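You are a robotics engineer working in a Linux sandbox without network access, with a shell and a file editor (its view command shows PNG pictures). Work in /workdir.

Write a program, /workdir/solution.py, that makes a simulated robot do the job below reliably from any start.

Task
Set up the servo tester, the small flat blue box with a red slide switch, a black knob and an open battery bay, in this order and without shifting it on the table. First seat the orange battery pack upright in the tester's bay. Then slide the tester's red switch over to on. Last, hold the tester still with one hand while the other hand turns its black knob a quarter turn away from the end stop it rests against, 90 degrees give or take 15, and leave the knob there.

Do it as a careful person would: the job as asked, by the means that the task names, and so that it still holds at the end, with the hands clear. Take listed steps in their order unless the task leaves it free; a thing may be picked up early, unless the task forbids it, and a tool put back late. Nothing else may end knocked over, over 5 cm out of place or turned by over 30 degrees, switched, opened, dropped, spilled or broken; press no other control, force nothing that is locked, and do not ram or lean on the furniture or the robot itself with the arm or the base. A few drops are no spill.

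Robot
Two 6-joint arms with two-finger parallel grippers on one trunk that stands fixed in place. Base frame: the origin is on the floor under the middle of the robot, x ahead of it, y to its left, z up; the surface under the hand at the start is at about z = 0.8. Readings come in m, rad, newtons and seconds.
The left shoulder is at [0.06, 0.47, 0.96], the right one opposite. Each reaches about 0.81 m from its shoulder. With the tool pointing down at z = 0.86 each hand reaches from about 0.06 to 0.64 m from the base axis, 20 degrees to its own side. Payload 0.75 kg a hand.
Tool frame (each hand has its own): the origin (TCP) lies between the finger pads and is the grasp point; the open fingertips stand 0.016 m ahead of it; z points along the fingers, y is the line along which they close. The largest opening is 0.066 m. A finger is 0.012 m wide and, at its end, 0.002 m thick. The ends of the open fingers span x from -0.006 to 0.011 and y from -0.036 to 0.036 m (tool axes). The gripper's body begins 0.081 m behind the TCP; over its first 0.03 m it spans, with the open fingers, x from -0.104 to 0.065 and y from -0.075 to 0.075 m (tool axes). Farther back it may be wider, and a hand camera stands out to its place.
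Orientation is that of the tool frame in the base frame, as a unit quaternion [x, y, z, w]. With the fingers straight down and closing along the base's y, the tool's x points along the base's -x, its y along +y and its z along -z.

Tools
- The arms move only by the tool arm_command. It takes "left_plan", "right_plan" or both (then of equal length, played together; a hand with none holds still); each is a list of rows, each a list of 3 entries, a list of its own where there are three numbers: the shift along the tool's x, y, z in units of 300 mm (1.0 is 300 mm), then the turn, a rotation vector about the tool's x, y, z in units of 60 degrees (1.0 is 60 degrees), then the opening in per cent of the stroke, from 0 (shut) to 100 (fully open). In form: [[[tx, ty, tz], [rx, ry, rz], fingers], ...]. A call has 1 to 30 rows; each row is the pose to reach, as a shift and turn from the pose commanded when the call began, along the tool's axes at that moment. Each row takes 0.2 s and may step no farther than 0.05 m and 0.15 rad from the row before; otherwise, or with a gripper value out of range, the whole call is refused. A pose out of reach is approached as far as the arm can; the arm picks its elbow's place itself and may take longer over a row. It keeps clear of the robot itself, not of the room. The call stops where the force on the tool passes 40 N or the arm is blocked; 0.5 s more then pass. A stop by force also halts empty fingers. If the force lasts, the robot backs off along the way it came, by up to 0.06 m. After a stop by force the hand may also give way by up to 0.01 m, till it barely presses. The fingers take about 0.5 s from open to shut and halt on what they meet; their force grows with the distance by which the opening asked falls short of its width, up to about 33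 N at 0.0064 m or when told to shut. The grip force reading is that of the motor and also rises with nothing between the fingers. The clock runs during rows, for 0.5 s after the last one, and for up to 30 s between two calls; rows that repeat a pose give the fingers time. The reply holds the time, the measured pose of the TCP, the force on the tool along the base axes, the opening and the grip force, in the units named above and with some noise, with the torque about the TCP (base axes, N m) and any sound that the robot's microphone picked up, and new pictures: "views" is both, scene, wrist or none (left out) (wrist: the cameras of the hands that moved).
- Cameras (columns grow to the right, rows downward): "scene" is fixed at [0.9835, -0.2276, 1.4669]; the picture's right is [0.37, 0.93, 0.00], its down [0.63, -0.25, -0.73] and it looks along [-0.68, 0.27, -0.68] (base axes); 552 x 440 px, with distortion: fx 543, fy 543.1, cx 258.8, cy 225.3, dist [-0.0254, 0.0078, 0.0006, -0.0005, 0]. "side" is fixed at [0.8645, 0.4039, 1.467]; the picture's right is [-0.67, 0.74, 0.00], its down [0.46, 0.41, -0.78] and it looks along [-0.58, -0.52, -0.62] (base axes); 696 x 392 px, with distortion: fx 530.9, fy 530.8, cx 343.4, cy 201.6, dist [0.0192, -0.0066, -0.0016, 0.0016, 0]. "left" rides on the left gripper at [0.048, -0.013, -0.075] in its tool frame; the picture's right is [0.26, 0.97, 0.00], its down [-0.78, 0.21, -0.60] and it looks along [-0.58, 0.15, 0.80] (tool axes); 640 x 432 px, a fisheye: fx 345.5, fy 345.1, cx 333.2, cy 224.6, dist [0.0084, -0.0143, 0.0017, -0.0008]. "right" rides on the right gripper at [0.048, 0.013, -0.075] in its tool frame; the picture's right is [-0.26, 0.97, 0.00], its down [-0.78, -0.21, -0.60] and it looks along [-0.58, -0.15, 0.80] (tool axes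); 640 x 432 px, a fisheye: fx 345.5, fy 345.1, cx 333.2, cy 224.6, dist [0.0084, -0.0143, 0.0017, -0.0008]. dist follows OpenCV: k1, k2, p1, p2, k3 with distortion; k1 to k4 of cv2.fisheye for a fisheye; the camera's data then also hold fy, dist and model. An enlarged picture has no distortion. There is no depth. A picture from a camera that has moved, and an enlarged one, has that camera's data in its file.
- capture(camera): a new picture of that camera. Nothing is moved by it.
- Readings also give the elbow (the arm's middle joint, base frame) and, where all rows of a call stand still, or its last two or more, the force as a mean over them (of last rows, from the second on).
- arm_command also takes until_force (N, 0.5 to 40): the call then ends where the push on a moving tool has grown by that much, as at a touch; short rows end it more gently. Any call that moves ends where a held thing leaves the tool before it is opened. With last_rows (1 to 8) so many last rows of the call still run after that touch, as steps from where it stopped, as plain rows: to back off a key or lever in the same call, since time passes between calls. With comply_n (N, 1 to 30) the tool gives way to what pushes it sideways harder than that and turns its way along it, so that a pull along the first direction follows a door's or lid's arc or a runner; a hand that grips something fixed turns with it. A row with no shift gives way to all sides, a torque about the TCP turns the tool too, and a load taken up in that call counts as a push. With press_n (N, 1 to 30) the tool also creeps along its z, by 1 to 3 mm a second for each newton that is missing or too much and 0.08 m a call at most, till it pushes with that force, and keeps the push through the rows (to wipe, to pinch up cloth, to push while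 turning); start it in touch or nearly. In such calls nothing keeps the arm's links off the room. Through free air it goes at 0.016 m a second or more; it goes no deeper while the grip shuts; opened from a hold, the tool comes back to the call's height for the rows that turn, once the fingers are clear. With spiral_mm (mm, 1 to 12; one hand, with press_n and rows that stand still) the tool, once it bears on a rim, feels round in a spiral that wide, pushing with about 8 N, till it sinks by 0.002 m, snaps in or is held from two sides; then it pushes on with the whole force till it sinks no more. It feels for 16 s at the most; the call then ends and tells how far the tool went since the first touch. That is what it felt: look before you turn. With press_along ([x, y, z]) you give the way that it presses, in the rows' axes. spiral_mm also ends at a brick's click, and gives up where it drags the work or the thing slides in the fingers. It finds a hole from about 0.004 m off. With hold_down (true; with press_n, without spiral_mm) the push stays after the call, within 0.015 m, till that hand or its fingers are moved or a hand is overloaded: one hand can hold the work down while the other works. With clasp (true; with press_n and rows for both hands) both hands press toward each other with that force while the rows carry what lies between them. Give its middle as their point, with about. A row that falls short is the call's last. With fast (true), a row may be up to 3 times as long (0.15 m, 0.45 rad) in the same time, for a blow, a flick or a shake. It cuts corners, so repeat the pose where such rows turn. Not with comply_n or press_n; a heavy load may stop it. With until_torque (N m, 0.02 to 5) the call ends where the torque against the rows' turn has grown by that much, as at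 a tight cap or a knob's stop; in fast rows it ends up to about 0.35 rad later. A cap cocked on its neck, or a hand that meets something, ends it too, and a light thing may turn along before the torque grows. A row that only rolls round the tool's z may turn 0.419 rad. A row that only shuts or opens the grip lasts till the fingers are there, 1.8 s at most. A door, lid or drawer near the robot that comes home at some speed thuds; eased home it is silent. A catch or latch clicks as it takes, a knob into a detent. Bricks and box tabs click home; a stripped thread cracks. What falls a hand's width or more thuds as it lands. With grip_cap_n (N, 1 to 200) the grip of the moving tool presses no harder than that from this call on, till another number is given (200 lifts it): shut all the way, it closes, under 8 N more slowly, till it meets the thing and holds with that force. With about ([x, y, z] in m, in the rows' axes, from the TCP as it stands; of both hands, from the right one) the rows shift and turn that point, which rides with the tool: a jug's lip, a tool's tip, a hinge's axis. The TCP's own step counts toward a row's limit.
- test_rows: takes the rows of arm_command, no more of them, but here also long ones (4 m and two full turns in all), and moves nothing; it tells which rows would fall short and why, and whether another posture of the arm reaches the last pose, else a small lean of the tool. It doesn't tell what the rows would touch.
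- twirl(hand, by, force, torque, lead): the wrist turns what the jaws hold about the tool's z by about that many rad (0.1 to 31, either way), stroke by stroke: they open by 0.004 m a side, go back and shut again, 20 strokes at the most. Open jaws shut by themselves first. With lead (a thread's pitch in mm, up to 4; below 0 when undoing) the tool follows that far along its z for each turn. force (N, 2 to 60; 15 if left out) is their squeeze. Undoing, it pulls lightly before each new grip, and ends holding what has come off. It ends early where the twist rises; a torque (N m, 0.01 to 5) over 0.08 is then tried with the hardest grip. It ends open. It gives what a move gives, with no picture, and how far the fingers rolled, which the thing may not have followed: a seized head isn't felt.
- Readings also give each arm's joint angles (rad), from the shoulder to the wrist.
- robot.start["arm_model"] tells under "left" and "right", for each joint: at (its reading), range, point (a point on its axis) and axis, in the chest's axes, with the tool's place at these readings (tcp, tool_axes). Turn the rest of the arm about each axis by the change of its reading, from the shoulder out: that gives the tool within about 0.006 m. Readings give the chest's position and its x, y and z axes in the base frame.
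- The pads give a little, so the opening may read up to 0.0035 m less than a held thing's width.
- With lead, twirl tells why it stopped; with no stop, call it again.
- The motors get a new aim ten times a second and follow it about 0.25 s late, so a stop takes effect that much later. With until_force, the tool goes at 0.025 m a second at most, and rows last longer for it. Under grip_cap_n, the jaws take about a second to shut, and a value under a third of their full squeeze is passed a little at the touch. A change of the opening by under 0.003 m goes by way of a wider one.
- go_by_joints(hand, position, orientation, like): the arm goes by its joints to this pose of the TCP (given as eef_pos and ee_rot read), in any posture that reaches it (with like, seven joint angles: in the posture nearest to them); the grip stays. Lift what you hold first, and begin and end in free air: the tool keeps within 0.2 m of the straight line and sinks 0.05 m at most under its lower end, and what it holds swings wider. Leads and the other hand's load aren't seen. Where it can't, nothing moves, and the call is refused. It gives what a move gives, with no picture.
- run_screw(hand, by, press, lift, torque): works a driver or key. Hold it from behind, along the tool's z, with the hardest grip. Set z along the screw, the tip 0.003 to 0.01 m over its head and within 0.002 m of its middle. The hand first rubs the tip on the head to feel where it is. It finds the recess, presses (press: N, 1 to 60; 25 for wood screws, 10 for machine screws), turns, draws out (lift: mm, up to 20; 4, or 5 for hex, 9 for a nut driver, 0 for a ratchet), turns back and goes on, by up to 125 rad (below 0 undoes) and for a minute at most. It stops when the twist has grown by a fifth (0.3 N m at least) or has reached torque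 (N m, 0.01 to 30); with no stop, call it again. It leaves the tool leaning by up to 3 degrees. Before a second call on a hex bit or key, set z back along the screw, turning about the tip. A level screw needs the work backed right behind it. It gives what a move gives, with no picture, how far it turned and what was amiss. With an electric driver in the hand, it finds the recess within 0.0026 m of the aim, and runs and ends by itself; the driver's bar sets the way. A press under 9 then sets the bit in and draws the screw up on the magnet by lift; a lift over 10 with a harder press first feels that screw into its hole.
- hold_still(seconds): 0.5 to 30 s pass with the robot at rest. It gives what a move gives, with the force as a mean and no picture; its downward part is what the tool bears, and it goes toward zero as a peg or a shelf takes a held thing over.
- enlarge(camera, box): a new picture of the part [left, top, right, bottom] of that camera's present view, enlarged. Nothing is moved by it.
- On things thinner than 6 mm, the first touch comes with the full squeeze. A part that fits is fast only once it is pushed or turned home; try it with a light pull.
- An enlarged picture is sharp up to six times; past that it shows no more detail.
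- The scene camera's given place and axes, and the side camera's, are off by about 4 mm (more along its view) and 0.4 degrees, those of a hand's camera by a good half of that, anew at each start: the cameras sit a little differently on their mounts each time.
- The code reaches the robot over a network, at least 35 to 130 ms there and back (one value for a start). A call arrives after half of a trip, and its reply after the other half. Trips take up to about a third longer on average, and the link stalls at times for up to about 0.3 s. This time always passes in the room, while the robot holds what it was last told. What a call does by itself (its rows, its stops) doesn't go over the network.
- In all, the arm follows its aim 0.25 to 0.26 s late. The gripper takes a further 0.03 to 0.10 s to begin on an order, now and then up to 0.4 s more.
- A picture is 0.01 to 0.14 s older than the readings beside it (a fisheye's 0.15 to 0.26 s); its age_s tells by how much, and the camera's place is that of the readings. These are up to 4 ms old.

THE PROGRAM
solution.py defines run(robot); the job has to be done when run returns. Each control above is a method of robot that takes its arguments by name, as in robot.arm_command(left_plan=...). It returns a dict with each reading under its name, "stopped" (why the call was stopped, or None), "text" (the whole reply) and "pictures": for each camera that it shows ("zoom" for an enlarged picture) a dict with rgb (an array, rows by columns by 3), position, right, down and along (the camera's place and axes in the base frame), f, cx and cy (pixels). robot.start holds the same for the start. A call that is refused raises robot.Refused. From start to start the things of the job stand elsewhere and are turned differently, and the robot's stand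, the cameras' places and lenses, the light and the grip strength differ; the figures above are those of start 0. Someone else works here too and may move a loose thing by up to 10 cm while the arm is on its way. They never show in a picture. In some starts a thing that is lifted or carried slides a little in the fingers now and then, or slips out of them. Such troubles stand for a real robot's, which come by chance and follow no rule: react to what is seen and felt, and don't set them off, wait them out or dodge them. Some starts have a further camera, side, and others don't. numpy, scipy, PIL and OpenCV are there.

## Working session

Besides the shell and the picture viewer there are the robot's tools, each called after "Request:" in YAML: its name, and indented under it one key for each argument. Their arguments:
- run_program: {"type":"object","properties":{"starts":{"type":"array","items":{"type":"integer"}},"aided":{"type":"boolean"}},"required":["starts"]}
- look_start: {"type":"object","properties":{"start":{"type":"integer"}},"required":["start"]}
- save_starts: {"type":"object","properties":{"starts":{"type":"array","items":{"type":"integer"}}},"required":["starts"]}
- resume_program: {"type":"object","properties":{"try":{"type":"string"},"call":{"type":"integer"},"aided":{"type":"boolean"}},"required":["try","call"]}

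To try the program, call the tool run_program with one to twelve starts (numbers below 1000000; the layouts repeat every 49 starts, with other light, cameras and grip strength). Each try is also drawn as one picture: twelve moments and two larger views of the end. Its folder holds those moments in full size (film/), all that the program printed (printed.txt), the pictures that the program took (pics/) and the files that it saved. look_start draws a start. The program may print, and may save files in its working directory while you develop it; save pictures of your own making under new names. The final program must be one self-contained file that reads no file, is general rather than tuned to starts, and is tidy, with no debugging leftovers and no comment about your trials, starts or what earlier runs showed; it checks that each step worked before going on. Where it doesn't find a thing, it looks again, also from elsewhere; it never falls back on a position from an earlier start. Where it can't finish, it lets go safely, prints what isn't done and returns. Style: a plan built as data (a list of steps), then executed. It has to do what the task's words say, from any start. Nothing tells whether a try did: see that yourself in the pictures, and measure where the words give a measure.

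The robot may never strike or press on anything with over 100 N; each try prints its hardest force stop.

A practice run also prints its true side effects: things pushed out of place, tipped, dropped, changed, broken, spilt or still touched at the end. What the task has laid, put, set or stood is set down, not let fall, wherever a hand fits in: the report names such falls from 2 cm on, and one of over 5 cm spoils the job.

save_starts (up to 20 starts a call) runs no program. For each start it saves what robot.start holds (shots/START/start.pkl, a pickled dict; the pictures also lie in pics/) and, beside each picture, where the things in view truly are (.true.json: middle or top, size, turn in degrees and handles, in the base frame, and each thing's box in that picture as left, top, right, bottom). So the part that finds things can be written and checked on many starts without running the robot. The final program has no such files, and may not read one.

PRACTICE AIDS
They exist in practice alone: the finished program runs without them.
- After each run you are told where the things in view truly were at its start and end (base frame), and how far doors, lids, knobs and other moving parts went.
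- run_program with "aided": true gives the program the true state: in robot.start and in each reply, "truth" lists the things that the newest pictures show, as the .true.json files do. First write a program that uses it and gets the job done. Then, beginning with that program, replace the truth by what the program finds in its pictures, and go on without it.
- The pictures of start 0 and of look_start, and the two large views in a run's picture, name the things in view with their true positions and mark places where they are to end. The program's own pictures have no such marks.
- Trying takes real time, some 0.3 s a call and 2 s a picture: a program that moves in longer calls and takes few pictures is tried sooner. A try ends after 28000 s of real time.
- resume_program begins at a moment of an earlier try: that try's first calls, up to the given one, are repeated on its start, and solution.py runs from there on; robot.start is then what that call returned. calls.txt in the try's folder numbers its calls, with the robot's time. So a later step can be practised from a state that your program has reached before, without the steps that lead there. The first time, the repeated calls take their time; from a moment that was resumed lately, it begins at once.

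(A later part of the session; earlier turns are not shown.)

```bash
cd /workdir/dev; cat plan.py
```

```text
from arm import *
# ------------------------------------------------------------------ choosing grasps and touches

LEAD = block([0, 36, 36], [20, 44, 38])     # where the plugged-in lead arches over the case
SWITCH_ON = SWITCH + [SWITCH_TRAVEL, 0, 0]
FIXTURES = [(np.eye(4), block([500, 0, 750], [2000, 2000, 100])), (np.eye(4), block([0, 0, 860], [420, 1300, 110]))]
SEAT = frame([BAY.mean(0)[0], BAY.mean(0)[1], BAY_FLOOR + PACK[1, 2]])
SEATED = PACK + SEAT[:3, 3]
KNOB_GRIP = np.r_[KNOB.mean(0)[:2], 28.5 * MM]
PACK_GRIP = np.array([0, 0, 21 * MM])
KNOB_OPENING, PACK_OPENING = 35 * MM, 48 * MM
HOVER = 20 * MM
SHORT = 2.5 * MM                            # a press begins this far above what it presses on
REGRASP = 2.0                               # price of setting the battery down to grasp it anew
APART = 12 * MM                             # least room between the two arms

Carry = namedtuple('Carry', 'arm grasp width goal')
Turn = namedtuple('Turn', 'arm start stroke holder hold')


def tool_at(point, axes, tool_point=PAD):
    """Tool poses that put a point of the tool on a point in the room."""
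    poses = np.tile(np.eye(4), np.broadcast_shapes(np.shape(point)[:-1], axes.shape[:-2]) + (1, 1))
    poses[..., :3, :3], poses[..., :3, 3] = axes, point - (axes @ np.asarray(tool_point)[..., None])[..., 0]
    return poses


def obstacles_on(tester, *boxes):
    return [(tester, box) for box in (LEAD, *boxes)] + FIXTURES


def pose_cost(arm, poses, opening, obstacles, wanted, least=2 * MM):
    """Strain at the poses and just above them, plus a price for scant room."""
    cost = np.maximum(arm.strain(poses), arm.strain(raised(poses, HOVER)))
    live = np.isfinite(cost)
    room = clearance(poses[live], hand_shape(arm.side, opening), obstacles)
    cost[live] += np.where(room < least, np.inf, 3 * np.maximum(1 - room / wanted, 0) ** 2)
    return cost


def entry(arm, pose):
    """Poses on the hand's way from its vantage to just above the pose."""
    return np.array([blend(arm.vantage(pose), raised(pose, HOVER), s) for s in np.linspace(0, 1, 5)])


def can_enter(arm, pose, opening, tester):
    way = np.concatenate([[arm.aloft(arm.vantage(pose))], entry(arm, pose), [raised(pose, HOVER / 2)]])
    room = clearance(way, hand_shape(arm.side, opening), [(tester, SEATED), (tester, LEAD)])
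    return room[:2].min() > 12 * MM and room.min() > 0 and np.isfinite(arm.strain(way)).all()


def pack_grasps():
    """Tool poses in the battery's frame, and the width that each grips."""
    axes = np.array([lean(rad(azimuth), rad(tilt)) for azimuth in (0, 90, 180, 270) for tilt in range(-90, 91, 6)])
    return tool_at(PACK_GRIP, axes), np.abs(axes[:, :, 1]) @ (PACK[1] - PACK[0])


def seats(tester):
    return np.array([tester @ SEAT @ frame(R=turn(UP * yaw)) for yaw in (0, np.pi)])


def plan_carry(arms, tester, pack, find_spots, held=None):
    """The first of the fewest, easiest moves that take the battery to its seat, and whether it ends there.

    Only if no single move will do are the spots asked for, where the battery can be set down between two."""
    grasps, widths = pack_grasps()
    if held:
        grasps, widths = np.concatenate([[held.grasp], grasps]), np.r_[held.width, widths]
    obstacles = [(tester, box) for box in (LEAD, BAY, CASE, KNOB, SWITCH)] + FIXTURES[1:]

    def costs(places, height=0.0):
        poses = places[:, None] @ grasps
        return np.hstack([np.maximum(pose_cost(arm, poses, PACK_OPENING, obstacles, 12 * MM), arm.strain(raised(poses, height)))
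                          + np.where(clearance(poses, hand_shape(arm.side, PACK_OPENING), FIXTURES[:1]) < MM, np.inf, 0)
                          for arm in arms])

    first = costs(pack[None])[0]
    if held:
        first = np.where(np.arange(len(first)) == arms.index(held.arm) * len(grasps), 0, np.inf)
    places = seats(tester)
    cost, to_go = 1.5 * costs(places, 40 * MM), np.zeros(2)
    if (first + cost).min() > 2 * REGRASP:
        rests = RESTS[:1] if pack[2, 2] > 0.7 else [RESTS[0], (-PACK[0] @ np.abs(pack[2, :3]), pack[:3, :3])]
        spots = np.array([frame([x, y, TABLE + height], turn(UP * rad(yaw)) @ R)
                          for x, y in find_spots() for height, R in rests for yaw in range(0, 360, 15)])
        places, cost = np.concatenate([places, spots]), np.vstack([cost, costs(spots)])
        to_go = np.r_[to_go, np.full(len(spots), np.inf)]
        for _ in range(3):
            to_go[2:] = (cost[2:] + (cost + to_go[:, None]).min(0)).min(1) + REGRASP
    total = first + cost + to_go[:, None]
    place, choice = np.unravel_index(total.argmin(), total.shape)
    if not np.isfinite(total[place, choice]):
        raise Trouble('no hand can bring the battery pack from where it is to the bay')
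    k, g = divmod(choice, len(grasps))
    note('carry cost %.1f' % total.min(), describe(arms[k], pack @ grasps[g]), '>', describe(arms[k], places[place] @ grasps[g]), 'width', widths[g], 'seat' if place < 2 else places[place][:2, 3])  #DBG
    return Carry(arms[k], grasps[g], widths[g], places[place]), place < 2


def touches(arm, points):
    """Tool poses that hold the shut fingertips' lowest edge just over each point, and a price for each lean."""
    azimuth = arm.outward(points.mean(0))
    leans = list(itertools.product(range(-75, 76, 15), (10, 20, 30, 40, 48, 54, 60), (-80, -40, -20, 0, 20, 40, 80)))
    axes = np.array([lean(azimuth + rad(a), rad(tilt)) @ turn(UP * rad(roll)) for a, tilt, roll in leans])
    lowest = TIP + TIP_HALF * np.clip(-4 * axes[:, 2], -1, 1)
    price = np.array([0.3 * (a / 60) ** 2 + 0.3 * (roll / 80) ** 2 for a, _, roll in leans])
    return tool_at(points[:, None] + UP * SHORT, axes, lowest), price


def plan_slide(arms, tester, at):
    """The hand and its pose for pressing on the switch's cap, where it now is, and drawing it to on."""
    top = np.r_[SWITCH.mean(0)[:2], SWITCH[1, 2]]
    options = []
    for arm in arms:
        poses, price = touches(arm, carry(tester, top + np.outer([at, SWITCH_TRAVEL], [1, 0, 0])))
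        cost = pose_cost(arm, poses, 0, obstacles_on(tester, BAY, SEATED, KNOB, CASE), 12 * MM).max(0) + price
        options += [(c, arm, pose) for c, pose in zip(cost, poses[0]) if np.isfinite(c)]
    for cost, arm, pose in sorted(options, key=lambda option: option[0]):
        if can_enter(arm, pose, 0, tester):
            note('slide cost %.1f' % cost, describe(arm, pose))  #DBG
            return arm, pose
    raise Trouble('no hand can reach the switch')


def hold_options(arm, tester):
    """Costs and tool poses, cheapest first, for pressing on the top panel or on a corner of the bay's rim."""
    points = np.array([(x, y, PANEL / MM) for x in np.linspace(-58, 58, 15) for y in np.linspace(-39, 39, 12)]) * MM
    spots, dot = tool_at(carry(tester, points), np.eye(3), np.zeros(3)), np.zeros((1, 4))
    price = 0.3 * ((points[:, :2] / CASE[1, :2]) ** 4).sum(1) + (clearance(spots, dot, [(tester, DISPLAY)]) < 4 * MM)
    free = clearance(spots, dot, obstacles_on(tester, BAY, KNOB, SWITCH_ON)) > 8 * MM
    rim = corners(BAY + np.outer([1, -1], [2.2 * MM, 2.2 * MM, 0]))[1::2]
    poses, lean_price = touches(arm, carry(tester, np.vstack([points[free], rim])))
    cost = pose_cost(arm, poses, 0, obstacles_on(tester, KNOB, SWITCH_ON), 10 * MM, 3 * MM)
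    cost += np.r_[price[free], np.full(len(rim), 1.2)][:, None] + lean_price
    poses, cost, shape = poses[np.isfinite(cost)], cost[np.isfinite(cost)], hand_shape(arm.side, 0)
    room = np.minimum(clearance(poses, shape, [(tester, BAY), (tester, SEATED)]),
                      clearance(poses, shape[12:], [(tester, CASE)]) + 2 * MM)
    cost += np.where(room < 0, np.inf, 1.5 * np.maximum(1 - room / (8 * MM), 0) ** 2)
    order = np.argsort(cost)[:np.isfinite(cost).sum()]
    return cost[order], poses[order]


def swung(pose, pivot, angle, count):
    """Poses from the given one on, turned about an upright axis by up to the angle."""
    return np.array([moved(pose, spin=UP * angle * s, pivot=pivot) for s in np.linspace(0, 1, count)])


def knob_options(arm, tester, angle):
    """Unlike ways, cheapest first, to turn the knob in equal strokes: cost, first pose and angle of a stroke."""
    point, step = carry(tester, KNOB_GRIP), rad(7.5)
    leans = list(itertools.product(range(-24, 53, 4), range(-24, 25, 8)))
    azimuths = arm.outward(point) + np.sign(angle) * step * np.arange(-22, 23)
    grid = tool_at(point, turn(np.outer(azimuths, UP)) @ np.array(
        [[turn([rad(bank), 0, 0]) @ lean(0, rad(tilt))] for tilt, bank in leans]))
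    cost = pose_cost(arm, grid, KNOB_OPENING, obstacles_on(tester, BAY, SEATED, SWITCH_ON), 10 * MM)
    cost += [[0.8 * (bank / 16) ** 2] for _, bank in leans]
    options = []
    for span in (12, 6, 4, 3, 2):
        worst = np.lib.stride_tricks.sliding_window_view(cost, span + 1, 1).max(2)
        worst += 0.7 * (np.ceil(abs(angle) / (span * step) - 0.05) - 1)
        for _ in range(25):
            i, j = np.unravel_index(worst.argmin(), worst.shape)
            if np.isfinite(worst[i, j]):
                options.append((worst[i, j], grid[i, j], np.sign(angle) * span * step))
                worst[np.abs(grid[:, :-span] - grid[i, j]).max((2, 3)) < 0.2] = np.inf
    return sorted(options, key=lambda option: option[0])


def separation(swept, candidates):
    """Least distance between a set of spheres and each of the candidates' sets."""
    swept = swept.reshape(-1, 4)
    distance = cdist(candidates[..., :3].reshape(-1, 3), swept[:, :3]) - swept[:, 3]
    return (distance.min(1).reshape(candidates.shape[:2]) - candidates[..., 3]).min(1)


def plan_turn(arms, tester, angle):
    """The easiest pairing of one hand turning the knob with the other hand holding the tester down."""
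    best = np.inf, None
    for arm, other in (arms, arms[::-1]):
        options = knob_options(arm, tester, angle)
        if not options:
            continue
        hold_cost, holds = hold_options(other, tester)
        if not len(holds):
            continue
        bulk = other.spheres(holds, 0)
        for cost, start, stroke in options:
            if cost + hold_cost[0] > best[0] or not can_enter(arm, start, KNOB_OPENING, tester):
                continue
            arc = swung(start, carry(tester, KNOB_GRIP), stroke, 5)
            way_in = np.concatenate([arm.route(arm.home, arm.vantage(start))[-2::-3], entry(arm, start)[::2]])
            swept = arm.spheres(np.concatenate([arc, raised(arc[::2], HOVER), way_in]), KNOB_OPENING)
            for batch in np.array_split(np.arange(len(holds)), len(holds) // 100 + 1):
                batch = batch[cost + hold_cost[batch] < best[0]]
                if len(batch):
                    batch = batch[separation(swept[[0, 4], -23:], bulk[batch, -23:]) > APART]
                if len(batch):
                    apart = separation(swept, bulk[batch])
                    total = cost + hold_cost[batch] + 4 * np.maximum(1 - apart / (3 * APART), 0) ** 2
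                    for k in np.argsort(total):
                        if total[k] < best[0] and apart[k] > APART and can_enter(other, holds[batch[k]], 0, tester):
                            best = total[k], Turn(arm, start, stroke, other, holds[batch[k]])
    if best[1] is None:
        raise Trouble('the two hands cannot both reach the tester')
    note('turn cost %.1f' % best[0], describe(best[1].arm, best[1].start), round(np.degrees(best[1].stroke)), 'hold', describe(best[1].holder, best[1].hold), np.round(carry(inv(tester) @ best[1].hold, TIP) * 1e3))  #DBG
    return best[1]


def describe(arm, T):  #DBG
    q = arm.joints(T)  #DBG
    return '%s tilt%2.0f bank%3.0f bend%.2f lift%.2f' % (arm.side[0], np.degrees(np.arccos(min(1, -T[2, 2]))), np.degrees(np.arcsin(T[2, 1])), q[2], q[1])  #DBG
```

```bash
cd /workdir/dev; cat job.py
```

```text
from bench import *
# ------------------------------------------------------------------ the job

QUARTER_TURN = rad(90)


class Job:
    """The steps' actions and checks, and the way back to order after trouble."""

    def __init__(self, robot):
        readings = dict(robot.start)
        self.arms = [Arm(robot, side, readings) for side in ('left', 'right')]
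        self.bench = Bench(robot, self.arms)
        self.troubles = Trouble, robot.Refused
        self.down = []              # the arms that work among the things, in the order that they came
        self.held = None            # how a hand holds the battery pack, with where it was taken from as its goal
        self.slides = 0
        self.lost = False

    def perform(self, step):
        """Works at a step until its check passes. After trouble the hands withdraw and all is looked over anew."""
        for _ in range(step.tries):
            if not self.lost and step.done(self):
                break
            note('==', 'recover' if self.lost else step.name)  #DBG
            try:
                (Job.survey if self.lost else step.act)(self)
                self.lost = False
            except self.troubles as trouble:
                print(f'While trying to {step.name}: {trouble}.')
                self.lost = True
            truth(self)  #DBG
        return not self.lost and step.done(self)

    # ---- coming and going

    def enter(self, arm, pose, opening):
        """Brings the hand to just above a pose at the tester, calibrating it on the way."""
        self.down.append(arm)
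        arm.grip = opening
        arm.travel(arm.vantage(pose))
        self.bench.sight_tester(arm)
        arm.move(raised(pose, HOVER))
        self.bench.sight_tester(arm)

    def descend(self, arm, pose):
        arm.move(raised(pose, 9 * MM), 2 * MM)
        arm.move(pose, 1.2 * MM)
        if arm.miss(pose) > 4 * MM:
            raise Trouble(f'the {arm.side} hand does not get down to its place')

    def leave(self, arm):
        """Lifts a hand off what it works at, back to its vantage. Only the battery pack stays held."""
        carrying = self.holding() is arm
        arm.ease()
        if not carrying and arm.opening > arm.grip + 5 * MM:
            arm.set_grip(arm.opening + 14 * MM)
        pose = arm.pose
        lifted = raised(pose, 32 * MM if carrying else HOVER)
        arm.follow(line(pose, lifted) + line(lifted, arm.vantage(pose)))
        self.down.remove(arm)

    def withdraw(self):
        """Parks both hands, the last to come first."""
        for arm in sorted(self.arms, key=lambda arm: -self.down.index(arm) if arm in self.down else -2):
            if arm in self.down:
                self.leave(arm)
            arm.park()

    def holding(self):
        """The arm that still holds the battery pack, if any."""
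        if self.held and self.held.arm.opening < 12 * MM:
            self.held = None
        return self.held and self.held.arm

    def look_over(self):
        self.withdraw()
        self.bench.review()
        if not self.bench.seated and not self.holding():
            self.bench.find_pack()

    def let_go(self):
        """Stands a held battery pack back where it came from, and clears the hands."""
        for act in (self.withdraw, lambda: self.holding() and self.put(self.held.goal, False), self.withdraw):
            try:
                act()
            except self.troubles as trouble:
                print(f'While letting go: {trouble}.')

    # ---- survey

    def survey(self):
        self.withdraw()
        for arm in self.arms:
            arm.forget()
        self.bench.find_tester()
        self.look_over()

    def surveyed(self):
        return self.bench.pack is not None

    # ---- battery pack

    def carry_pack(self):
        """Takes the battery pack to the bay, or else to a spot where it can be grasped better."""
        bench = self.bench
        in_hand = self.holding()
        move, to_seat = plan_carry(self.arms, bench.tester, bench.pack, bench.free_spots, self.held)
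        arm = move.arm
        arm.grip = 0 if in_hand else STROKE
        self.down.append(arm)
        if to_seat:
            arm.travel(arm.vantage(raised(move.goal @ move.grasp, 0 if in_hand else -45 * MM)))
            bench.sight_tester(arm)
        if not in_hand:
            self.pick(move)
        self.put(move.goal, to_seat)
        self.look_over()

    def pick(self, move):
        bench, arm, planned = self.bench, move.arm, self.bench.pack
        arm.travel(arm.vantage(planned @ move.grasp))
        bench.sight_pack(arm, on_table(8 * MM, rad(10)))
        for back in (0.4, 0, 0):
            distance, angle = gap(planned, bench.pack)
            if distance > 30 * MM or angle > rad(15):
                raise Trouble('the battery pack is not where it was')
            grasp = bench.pack @ move.grasp
            if arm.miss(grasp) > 1.5 * MM:
                arm.move(blend(grasp, arm.vantage(grasp), back), 1.0 if back else 1.5 * MM)
                bench.sight_pack(arm, on_table(3 * MM, rad(5)))
        arm.set_grip(0)
        note('gripped', arm.opening, move.width, show(inv(bench.pack @ move.grasp) @ arm.pose))  #DBG
        if abs(arm.opening - move.width + 1.5 * MM) > 3.5 * MM:
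            raise Trouble('the fingers did not close on the battery pack')
        self.held = Carry(arm, inv(bench.pack) @ arm.pose, move.width, bench.pack)

    def check_grasp(self, at_bay):
        """Measures anew how the battery pack sits in the hand."""
        arm = self.holding()
        if not arm:
            raise Trouble('the battery pack has slipped out of the fingers')
        self.bench.track_pack(arm, arm.pose @ inv(self.held.grasp), at_bay)
        self.held = self.held._replace(grasp=inv(self.bench.pack) @ arm.pose)

    def put(self, goal, at_bay):
        bench, arm = self.bench, self.held.arm
        self.down = [arm]
        depth = BAY_RIM - BAY_FLOOR if at_bay else 0
        arm.travel(arm.drawn_in(raised(goal, depth + 22 * MM) @ self.held.grasp), self.holding)
        self.check_grasp(at_bay)
        above = raised(goal, depth + 7 * MM)
        arm.move(raised(above, 7 * MM) @ self.held.grasp)
        for _ in range(4):
            arm.move(above @ self.held.grasp, (1 if at_bay else 3) * MM)
            self.check_grasp(at_bay)
            foot = carry(inv(above) @ bench.pack, -UP * PACK[1, 2])
            note('off', show(inv(above) @ bench.pack), np.round(foot * 1e3, 1))  #DBG
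            if not at_bay or norm(foot[:2]) < 1.2 * MM and gap(above, bench.pack)[1] < rad(2.5):
                break
        for height in (depth - 8 * MM, 2 * MM) if at_bay else (2 * MM,):
            pose = raised(goal, height) @ self.held.grasp
            arm.follow(line(arm.pose, pose, 8 * MM), free=False)
            note('lowered', show(inv(pose) @ arm.pose), np.round((arm.pose - pose)[:3, 3] * 1e3, 1))  #DBG
            if (arm.pose - pose)[2, 3] > 5.5 * MM:
                raise Trouble('the battery pack does not go down')
        arm.press(5)
        note('pressed', show(inv(goal) @ arm.pose @ inv(self.held.grasp)))  #DBG
        arm.ease()
        self.held = None
        self.leave(arm)
        bench.seated = at_bay

    def pack_seated(self):
        return self.bench.seated

    # ---- switch

    def slide_switch(self):
        """Presses on the switch's cap with shut fingertips and draws it along until it comes to its end."""
        bench = self.bench
        arm, pose = plan_slide(self.arms, bench.tester, bench.slid)
        self.enter(arm, pose, 0)
        self.descend(arm, pose)
        arm.press(6 + 3 * min(self.slides, 2))
        self.slides += 1
        note('on cap', show(inv(bench.tester) @ arm.pose), show(inv(bench.tester) @ pose))  #DBG
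        start, aim, way, rest = arm.pose, arm.aim, bench.tester[:3, 0], SWITCH_TRAVEL - bench.slid
        for ahead in np.arange(4 * MM, rest + 10 * MM, 2.5 * MM):
            arm.send([aim + arm.joints(moved(start, way * ahead)) - arm.joints(start)] * 2)
            note('   slide', round(ahead * 1e3, 1), np.round((arm.pose - start)[:3, 3] @ bench.tester[:3, :3] * 1e3, 1), np.round((arm.q - arm.aim) * 1e3), arm.readings[arm.side + '_ft_force'])  #DBG
            if (arm.pose - start)[:3, 3] @ way > rest - 0.7 * MM:
                break
        self.leave(arm)
        bench.read_controls([bench.sight_tester(arm)])
        self.look_over()

    def switched_on(self):
        return self.bench.slid > SWITCH_TRAVEL - 1.2 * MM

    # ---- knob

    def rest_of_turn(self):
        """The angle that the knob has yet to turn, counterclockwise from above."""
        bench = self.bench
        return bench.end_stop + np.sign(DIAL_MIDDLE - bench.end_stop) * QUARTER_TURN - bench.pointer

    def turn_knob(self):
        """One hand holds the tester down while the other turns the knob, in as many strokes as it takes."""
        bench = self.bench
        if bench.pointer is None:
            raise Trouble("the knob's pointer is not to be seen")
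        arm, start, stroke, holder, hold = plan_turn(self.arms, bench.tester, self.rest_of_turn())
        self.enter(holder, hold, 0)
        self.descend(holder, hold)
        holder.press(8)
        note('holding', show(inv(bench.tester) @ holder.pose), show(inv(bench.tester) @ hold))  #DBG
        if (holder.pose - hold)[2, 3] < -SHORT - 4 * MM:
            raise Trouble('the holding hand has missed the tester')
        self.enter(arm, start, KNOB_OPENING)
        for _ in range(int(QUARTER_TURN / abs(stroke)) + 3):
            angle = np.clip(self.rest_of_turn(), -abs(stroke), abs(stroke))
            self.stroke(arm, start, angle, stroke)
            note('turned', np.degrees(bench.end_stop - bench.pointer), 'holder', show(inv(hold) @ holder.pose))  #DBG
            truth(self)  #DBG
            if abs(self.rest_of_turn()) < rad(6):
                break
        self.look_over()

    def stroke(self, arm, start, angle, planned):
        """Grips the knob, turns it by the angle within the planned sweep, lets go, swings back and looks."""
        bench = self.bench
        axis = carry(bench.tester, KNOB_GRIP)
        start = moved(start, axis - carry(start, PAD))
        self.descend(arm, start if angle * planned > 0 else moved(start, spin=-UP * angle, pivot=axis))
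        arm.set_grip(0, 12)
        note('knob gripped', arm.opening, show(inv(start) @ arm.pose))  #DBG
        if not 17 * MM < arm.opening < 28 * MM:
            raise Trouble('the fingers did not close on the knob')
        gripped = arm.pose
        arm.follow(swung(gripped, axis, angle, int(abs(angle) / rad(4)) + 2)[1:], free=False)
        bench.pointer += rotvec(arm.pose[:3, :3] @ gripped[:3, :3].T)[2]
        arm.set_grip(KNOB_OPENING)
        lifted = raised(arm.pose, HOVER)
        arm.follow(line(arm.pose, lifted) + line(lifted, raised(start, HOVER)))
        bench.read_controls(bench.inspect() + [bench.sight_tester(arm)])

    def knob_turned(self):
        return self.bench.pointer is not None and abs(self.rest_of_turn()) < rad(9)


Step = namedtuple('Step', 'name act done tries')

PLAN = [
    Step('find the tester and the battery pack', Job.survey, Job.surveyed, 3),
    Step('seat the battery pack in the bay', Job.carry_pack, Job.pack_seated, 16),
    Step('slide the switch to on', Job.slide_switch, Job.switched_on, 7),
    Step('turn the knob a quarter turn while holding the tester', Job.turn_knob, Job.knob_turned, 7),
]


def run(robot):
    job = Job(robot)
    if not all(job.perform(step) for step in PLAN):
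        job.let_go()
    undone = [step.name for step in PLAN if not step.done(job)]
    print('Not done: ' + '; '.join(undone) + '.' if undone else 'All steps are done.')
```

```bash
cd /workdir/dev; cat bench.py; cat devtail.py build.py t_plan.py t_vant.py v1.py e3.py; cat ../p.sh
```

```text
from plan import *
# ------------------------------------------------------------------ keeping track of the things

GOOD = 0.3                                  # least quality of a fit that is believed
LOOKOUTS = [(0.3, 0.05), (0.36, 0.3), (0.5, 0.2)]   # where a hand looks from, mirrored for the right one


class Bench:
    """What is known of the tester, its controls and the battery pack, kept up to date from pictures."""

    def __init__(self, robot, arms):
        self.robot, self.arms = robot, arms
        pictures = robot.start['pictures']
        self.cameras = {name: View(pictures[name], camera_pose(pictures[name]))
                        for name in ('scene', 'side') if name in pictures}
        self.tester = self.pack = None
        self.pointer = self.end_stop = None     # direction of the knob's pointer, now and when first seen
        self.seated, self.slid = False, 0.0

    def bodies(self):
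        return [Body(TESTER_PARTS, self.tester), Body(SWITCH_PARTS, self.tester @ frame([self.slid, 0, 0]))]

    def pack_in_bay(self):
        return [Body([(None, None, SEATED)], self.tester)] if self.seated else []

    def hands(self):
        return np.vstack([arm.spheres(arm.pose, arm.opening) for arm in self.arms])

    def overviews(self):
        """Names and pictures of the fixed cameras, then of the hands' cameras from several places."""
        for name, camera in self.cameras.items():
            yield name, View(self.robot.capture(camera=name)['pictures'][name], camera.pose, blinds=self.hands())
        for arm in self.arms:
            for other in self.arms:
                other.park()
            for x, y in LOOKOUTS:
                place = np.array([x, y * np.sign(arm.shoulder[1]), 1.05])
                arm.travel(arm.drawn_in(frame(place, lean(arm.outward(place), 0))))
                yield arm.side, View(arm.snap(), arm.pose @ arm.mount, blinds=self.hands())

    def closeups(self, point, radius, names=None):
        """Enlarged pictures of a place from the fixed cameras that have it in view."""
        views = []
        for name in names or self.cameras:
            camera = self.cameras[name]
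            middle, half = camera.project(point), camera.picture['f'] * radius / norm(point - camera.pose[:3, 3])
            if camera.inside(middle, -half / 3):
                box = np.clip([middle - half, middle + half], 0, camera.rgb.shape[1::-1]).astype(int).ravel()
                picture = self.robot.enlarge(camera=name, box=box.tolist())['pictures']['zoom']
                views.append(View(picture, camera.pose, blinds=self.hands()))
        return views

    def closer(self, name, view, point, radius):
        return (self.closeups(point, radius, [name]) if name in self.cameras else []) or [view]

    def find_tester(self):
        """Finds the tester anywhere on the table, and makes the fixed cameras agree on where it is."""
        found = {}
        for count, (name, view) in enumerate(self.overviews(), 1):
            rough = spot_tester(view)
            if rough is not None:
                view, = self.closer(name, view, rough[:3, 3] + UP * PANEL, 90 * MM)
                view = View(view.picture, view.pose, spread(4 * MM, rad(0.4)), blinds=self.hands())
                tester = Body(TESTER_PARTS, rough, on_table(20 * MM, rad(10)))
                if quality(fit([view], [tester], 10 * MM)) > GOOD + 0.1:
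                    found[name] = tester.pose, view.pose
                note('tester in', name, '%.2f' % quality(fit([view], [tester], MM)), show(tester.pose))  #DBG
            if found and count >= len(self.cameras):
                break
        else:
            raise Trouble('the tester is not to be seen')
        poses = [tester for tester, _ in found.values()]
        self.tester = blend(poses[0], poses[-1], 0.5)
        for name in found.keys() & self.cameras.keys():
            self.cameras[name].pose = self.tester @ inv(found[name][0]) @ found[name][1]

    def find_pack(self):
        """Finds the battery pack standing or lying anywhere on the table."""
        for name, overview in self.overviews():
            options = [(GOOD + 0.1, None, None)]
            for place in blobs(overview, is_orange(overview.rgb), TABLE + 0.025, 3e-4, 5e-3):
                view, = self.closer(name, overview, place, 70 * MM)
                options.append((*fit_resting_pack(view, place, self.bodies()), view))
                note('pack in', name, '%.2f' % options[-1][0], options[-1][1] is not None and show(options[-1][1]))  #DBG
                if options[-1][0] > 2 * GOOD:
                    break
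            _, pose, view = max(options, key=lambda option: option[0])
            if view:
                standing = pose[2, 2] > 0.7
                self.pack = pose if standing else foot_down([view] + self.closeups(pose[:3, 3], 70 * MM), pose)
                keep('found', [view], [Body(PACK_PARTS, self.pack)])  #DBG
                return
        raise Trouble('the battery pack is not to be seen')

    def inspect(self):
        """Looks at the tester closely with the fixed cameras, notes where it is and gives the pictures."""
        views = self.closeups(self.tester[:3, 3] + UP * 35 * MM, 90 * MM)
        tester = Body(TESTER_PARTS, self.tester, on_table(4 * MM, rad(3)))
        tally = fit(views, [tester] + self.pack_in_bay(), 6 * MM)[:, 0]
        note('inspect', tally.tolist(), show(inv(self.tester) @ tester.pose))  #DBG
        if quality(tally) > GOOD:
            self.tester = tester.pose
        elif tally[:, 1].sum() > 60:
            raise Trouble('the tester is not where it was')
        return views

    def read_controls(self, views):
        """Notes how the switch and the knob stand, as far as the pictures show them."""
        slid = switch_in(views, self.tester, self.bodies()[:1] + self.pack_in_bay())
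        point = carry(self.tester, [POINTER])
        angles = [pointer_in(view, self.tester) for view in views if not view.hidden(point, self.pack_in_bay())[0]]
        angles = [angle for angle in angles if angle is not None]
        note('controls', slid if slid is None else round(slid * 1e3, 1), np.round(np.degrees(angles), 1))  #DBG
        if slid is not None:
            self.slid = slid
        if angles:
            self.pointer = np.median([DIAL_MIDDLE + wrap(angle - DIAL_MIDDLE) for angle in angles])
        if self.end_stop is None:
            self.end_stop = self.pointer

    def review(self):
        """Brings everything up to date while the hands are out of the way."""
        views = self.inspect()
        seat = seats(self.tester)[0]
        pack = Body(PACK_PARTS, seat, spread([1.5 * MM, 1.5 * MM, 4 * MM], rad(3)))
        tally = fit(views, [pack] + self.bodies(), 6 * MM)[:, 0]
        distance, angle = gap(seat, pack.pose)
        note('seated?', tally.tolist(), show(inv(seat) @ pack.pose))  #DBG
        keep('review', views, [pack] + self.bodies())  #DBG
        if tally[:, 1].sum() > 15:
            self.seated = quality(tally) > GOOD and distance < 4 * MM and angle < rad(8)
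        if self.seated:
            self.pack = seat
        self.read_controls(views)

    def register(self, arm, bodies, target):
        """Fits a new picture of the hand's camera to the bodies that a function makes; the target must show."""
        picture, options = arm.snap(), []
        for guided in (False, True):
            view, things = arm.view(picture, self.hands()), bodies()
            apparent = search(view, things[target].parts, [things[target].pose], 27 * MM)[1] if guided else None
            if apparent is not None:
                view.pose = moved(view.pose, (things[target].pose - apparent)[:3, 3])
            options.append((quality(fit([view], things, 10 * MM)[0, target]), view, things))
        score, view, things = max(options, key=lambda option: option[0])
        surprise = view.drift() @ inv(view.prior_doubt) @ view.drift()
        note('sight', arm.side, ['%.2f' % o[0] for o in options], np.round(view.drift() * [1e3, 1e3, 1e3, 57, 57, 57], 1), 'surprise %.0f' % surprise, 'sd', np.round(np.sqrt(np.diag(view.doubt))[:3] * 1e3, 1), 'pack', show(inv(things[-1].prior) @ things[-1].pose))  #DBG
        keep('sight', [view], things)  #DBG
        if score < GOOD or surprise > 120:
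            raise Trouble(f"the {'battery pack' if target else 'tester'} is not where it was")
        arm.learn(view)
        return view, things[target].pose

    def sight_tester(self, arm):
        """Calibrates the arm on the tester as its camera sees it, and gives the picture."""
        return self.register(arm, lambda: self.bodies() + self.pack_in_bay(), 0)[0]

    def sight_pack(self, arm, doubt):
        """Measures where the resting battery is, as the hand's camera sees it."""
        self.pack = self.register(arm, lambda: self.bodies() + [Body(PACK_PARTS, self.pack, doubt)], 2)[1]

    def track_pack(self, arm, expected, at_bay):
        """Measures where the battery in the hand is; at the bay the fixed cameras see it and the tester too."""
        views = [arm.view(arm.snap(), self.hands())]
        if at_bay:
            views += self.closeups(expected[:3, 3] - UP * 25 * MM, 90 * MM)
        pack = Body(PACK_PARTS, expected, spread(4 * MM, rad(6)))
        tally = fit(views, [pack] + self.bodies(), 10 * MM)
        note('track', tally[:, 0].tolist(), 'tester', tally[:, 1].tolist(), show(inv(expected) @ pack.pose), 'sd', np.round(np.sqrt(np.diag(pack.doubt)) * [1e3, 1e3, 1e3, 57, 57, 57], 1), 'view', np.round(views[0].drift() * [1e3, 1e3, 1e3, 57, 57, 57], 1))  #DBG
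        keep('track', views, [pack] + self.bodies())  #DBG
        if at_bay and tally[:, 1, 1].sum() > 60 and quality(tally[:, 1]) < GOOD:
            raise Trouble('the tester is not where it was')
        if quality(tally[:, 0]) < GOOD:
            raise Trouble('the battery pack is not in the hand as it should be')
        arm.learn(views[0])
        self.pack = pack.pose

    def free_spots(self):
        """Places within both hands' reach where the table is bare, with no lead across it."""
        spots = np.array([flat(x, y, 0) for x in (0.36, 0.42, 0.48) for y in (-0.12, -0.06, 0, 0.06, 0.12)])
        spots = spots[clearance(spots, np.zeros((1, 4)), [(self.tester, CASE), (self.tester, LEAD)]) > 60 * MM]
        patch = np.array([(x, y, 0) for x in range(-30, 31) for y in range(-30, 31) if np.hypot(x, y) < 30]) * MM
        bare = np.ones(len(spots), bool)
        for view in self.closeups(spots[:, :3, 3].mean(0), 0.2, ['scene']):
            colours = view.colours(view.project(spots[:, None, :3, 3] + patch))
            bare = (colours[..., 1] < 0.62 * colours[..., 0]).sum(1) < 5
        note('spots', spots[:, :2, 3].tolist(), bare)  #DBG
        return spots[bare if bare.any() else slice(None), :2, 3]


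# ---- development only
import pickle, traceback, time
KEPT = []
np.set_printoptions(linewidth=220, suppress=True)


def show(T):
    return '[%s | %s]' % (' '.join('%.1f' % v for v in T[:3, 3] * 1e3), ' '.join('%.1f' % v for v in np.degrees(rotvec(T[:3, :3]))))


def keep(tag, views, bodies):
    KEPT.append((tag, [(v.picture, v.pose.copy()) for v in views], [(b.parts[0][0], b.pose.copy()) for b in bodies]))


def truth(job):
    r = job.bench.robot.last_truth
    if r is None:
        return
    note('   TRUTH', '; '.join('%s %s' % (t['name'][-7:], t['now'] if 'now' in t else (t['centre'], t['yaw'], t['tilt'])) for t in r if 'now' in t and 'tester' in t['name'] or t['name'] in ('battery pack', 'servo tester')))


class Recorder:
    def __init__(self, robot):
        self.robot, self.start, self.Refused, self.log = robot, robot.start, robot.Refused, []
        self.last_truth = robot.start.get('truth')

    def __getattr__(self, name):
        def call(**kw):
            r = getattr(self.robot, name)(**kw)
            self.log.append((name, kw, r))
            if r.get('truth') and r.get('pictures'): self.last_truth = r['truth']
            extra = [l for l in r['text'].split('\n') if not l.startswith(('left', 'right', 'chest', 'clock')) and 'times;' not in l]
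            if extra and name != 'capture':
                note('   TEXT', extra)
            return r
        return call


plain_run = run


def run(robot):
    rec = Recorder(robot)
    try:
        plain_run(rec)
    except Exception:
        print(traceback.format_exc())
    finally:
        print('calls', len(rec.log), 'pictures', sum(len(r.get('pictures', {})) for _, _, r in rec.log), 'clock', max([r.get('clock', 0) for _, _, r in rec.log] + [0]))
        pickle.dump(dict(start=robot.start, log=rec.log, kept=KEPT), open('log.pkl', 'wb'))
import sys,re
dev='dev' in sys.argv
parts=[]
for m in('geom','vision','arm','plan','bench','job'):
    L=open(f'/workdir/dev/{m}.py').read().split('\n')
    if m!='geom': L=L[1:]
    if not dev: L=[l for l in L if not l.endswith('#DBG')]
    parts.append('\n'.join(L).strip('\n'))
s='\n\n\n'.join(parts)+'\n'
if dev: s+=open('/workdir/dev/devtail.py').read()
for a in sys.argv[2:]: s+='\n'+open('/workdir/dev/'+a).read()
open('/workdir/solution.py','w').write(s)
compile(s,'s','exec'); print(len(s.split('\n')),'lines')
from dbg import *
from plan import *
import plan,time
L=json.load(open('../layouts.json')); st=pickle.load(open('../shots/0/start.pkl','rb'))
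arms=[Linkage(st,s) for s in('left','right')]
out=[]; plan.note=lambda *a:out.append(' '.join(map(str,a)))
for s in (sys.argv[1:] or L):
    l=L[s]; T=flat(*l['t'][:2],rad(l['t'][2])); t0=time.time(); out.clear()
    for f in(lambda:plan_slide(arms,T,0),lambda:plan_turn(arms,T,rad(-90))):
        try: f()
        except Trouble as e: out.append('FAIL')
    print(s,' | '.join(out),'%.0fs'%(time.time()-t0),flush=True)
from v1 import *
import plan,time
plan.note=lambda *a:None
L=json.load(open('../layouts.json'))
class R: pass
r=R(); r.start=pickle.load(open('../shots/0/start.pkl','rb')); arms=[Arm(r,s,dict(r.start)) for s in('left','right')]
def seen(arm,pose,opening,T,pack,tgt=0):
    v=View(r.start['pictures'][arm.side],pose@arm.mount,blinds=arm.spheres(pose,opening)); b=[Body(TESTER_PARTS,T),Body(PACK_PARTS,pack)]
    return find_edges(v,b[tgt],b,.0012)[1]
for s in (sys.argv[1:] or L):
    l=L[s]; T=flat(*l['t'][:2],rad(l['t'][2])); P=flat(*l['b'][:2],rad(l['b'][2]),.836); S=seats(T)[0]
    st=pickle.load(open(f'../shots/{s}/start.pkl','rb')); v=View(st['pictures']['scene'],camera_pose(st['pictures']['scene']))
    def margin(p):
        for d in np.arange(0,.3,.01):
            if not v.inside(v.project(p+d*np.array([[np.cos(a),np.sin(a),0] for a in np.arange(0,6.28,.3)]))).all(): return d
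        return .3
    o='%2s side%d marg %.2f %.2f |'%(s,'side' in st['pictures'],margin(T[:3,3]),margin(P[:3,3]))
    spots=np.array([flat(x,y,0) for x in(.36,.42,.48) for y in(-.06,0,.06,.12)]); spots=spots[clearance(spots,np.zeros((1,4)),[(T,CASE),(T,LEAD)])>.06,:2,3]
    tl=lambda X:np.degrees(np.arccos(min(1,-X[2,2])))
    for k in range(3):
        m,ts=plan_carry(arms,T,P,spots); a=m.arm
        o+=' pick %s t%2.0f %d/%d'%(a.side[0],tl(P@m.grasp),seen(a,a.vantage(P@m.grasp),.066,T,P,1),seen(a,P@m.grasp,.066,T,P,1))
        if ts: o+=' seat t%2.0f %d'%(tl(m.goal@m.grasp),seen(a,a.vantage(raised(m.goal@m.grasp,-.045)),.066,T,P)); break
        P=m.goal
    a,p=plan_slide(arms,T,0); o+=' | slide t%2.0f %d/%d'%(tl(p),seen(a,a.vantage(p),0,T,S),seen(a,raised(p,HOVER),0,T,S))
    t=plan_turn(arms,T,rad(-90)); o+=' | hold t%2.0f %d/%d'%(tl(t.hold),seen(t.holder,t.holder.vantage(t.hold),0,T,S),seen(t.holder,raised(t.hold,HOVER),0,T,S))
    o+=' | knob t%2.0f %d/%d stroke %.0f'%(tl(t.start),seen(t.arm,t.arm.vantage(t.start),.035,T,S),seen(t.arm,raised(t.start,HOVER),.035,T,S),np.degrees(t.stroke))
    print(o,flush=True)
from dbg import *
import vision as V
from bench import *
def load(run): 
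    return pickle.load(open(glob.glob(f'../runs/{run}*/log.pkl')[0],'rb'))
PARTS={'case':TESTER_PARTS,'switch':SWITCH_PARTS,'pack':PACK_PARTS}
def kept(D):
    for k,(tag,views,bodies) in enumerate(D['kept']):
        yield k,tag,[View(p,T) for p,T in views],[Body(PARTS[n],T) for n,T in bodies if n]
if __name__=='__main__':
    D=load(sys.argv[1]); want=[int(a) for a in sys.argv[2:]]; ims=[]
    for k,tag,views,bodies in kept(D):
        print(k,tag,len(views),end='; ')
        if k in want: ims+=[draw(V,v,bodies) for v in views]
    if ims: tile(ims,3 if len(ims)>4 else 2)

def plain_run(robot):
    job = Job(robot); job.survey(); bench = job.bench
    arm, pose = plan_slide(job.arms, bench.tester, bench.slid)
    job.enter(arm, pose, 0); job.descend(arm, pose)
    def shot():
        v = bench.closeups(carry(bench.tester, SWITCH.mean(0) + [0.004, 0, 0.005]), 0.03) + [arm.view(arm.snap(), bench.hands())]
        keep('shot', v, bench.bodies() + [Body([('finger', None, None)], arm.pose)]); truth(job)
        note('tip', np.round(carry(inv(bench.tester) @ arm.pose, TIP + [0.0048, 0, 0]) * 1e3, 1))
    shot(); arm.press(6); shot()
    start, aim, way = arm.pose, arm.aim, bench.tester[:3, 0]
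    for ahead in (2, 4, 6, 8):
        arm.send([aim + arm.joints(moved(start, way * ahead * MM)) - arm.joints(start)] * 2); shot()
    job.withdraw()
#!/bin/bash
# print a run's log without the per-move lines
for r in "$@"; do for d in /workdir/runs/$r*; do echo "######## $d"; grep -v "^ *[0-9.]* [lr] n" $d/printed.txt | cut -c1-220; done; done
```

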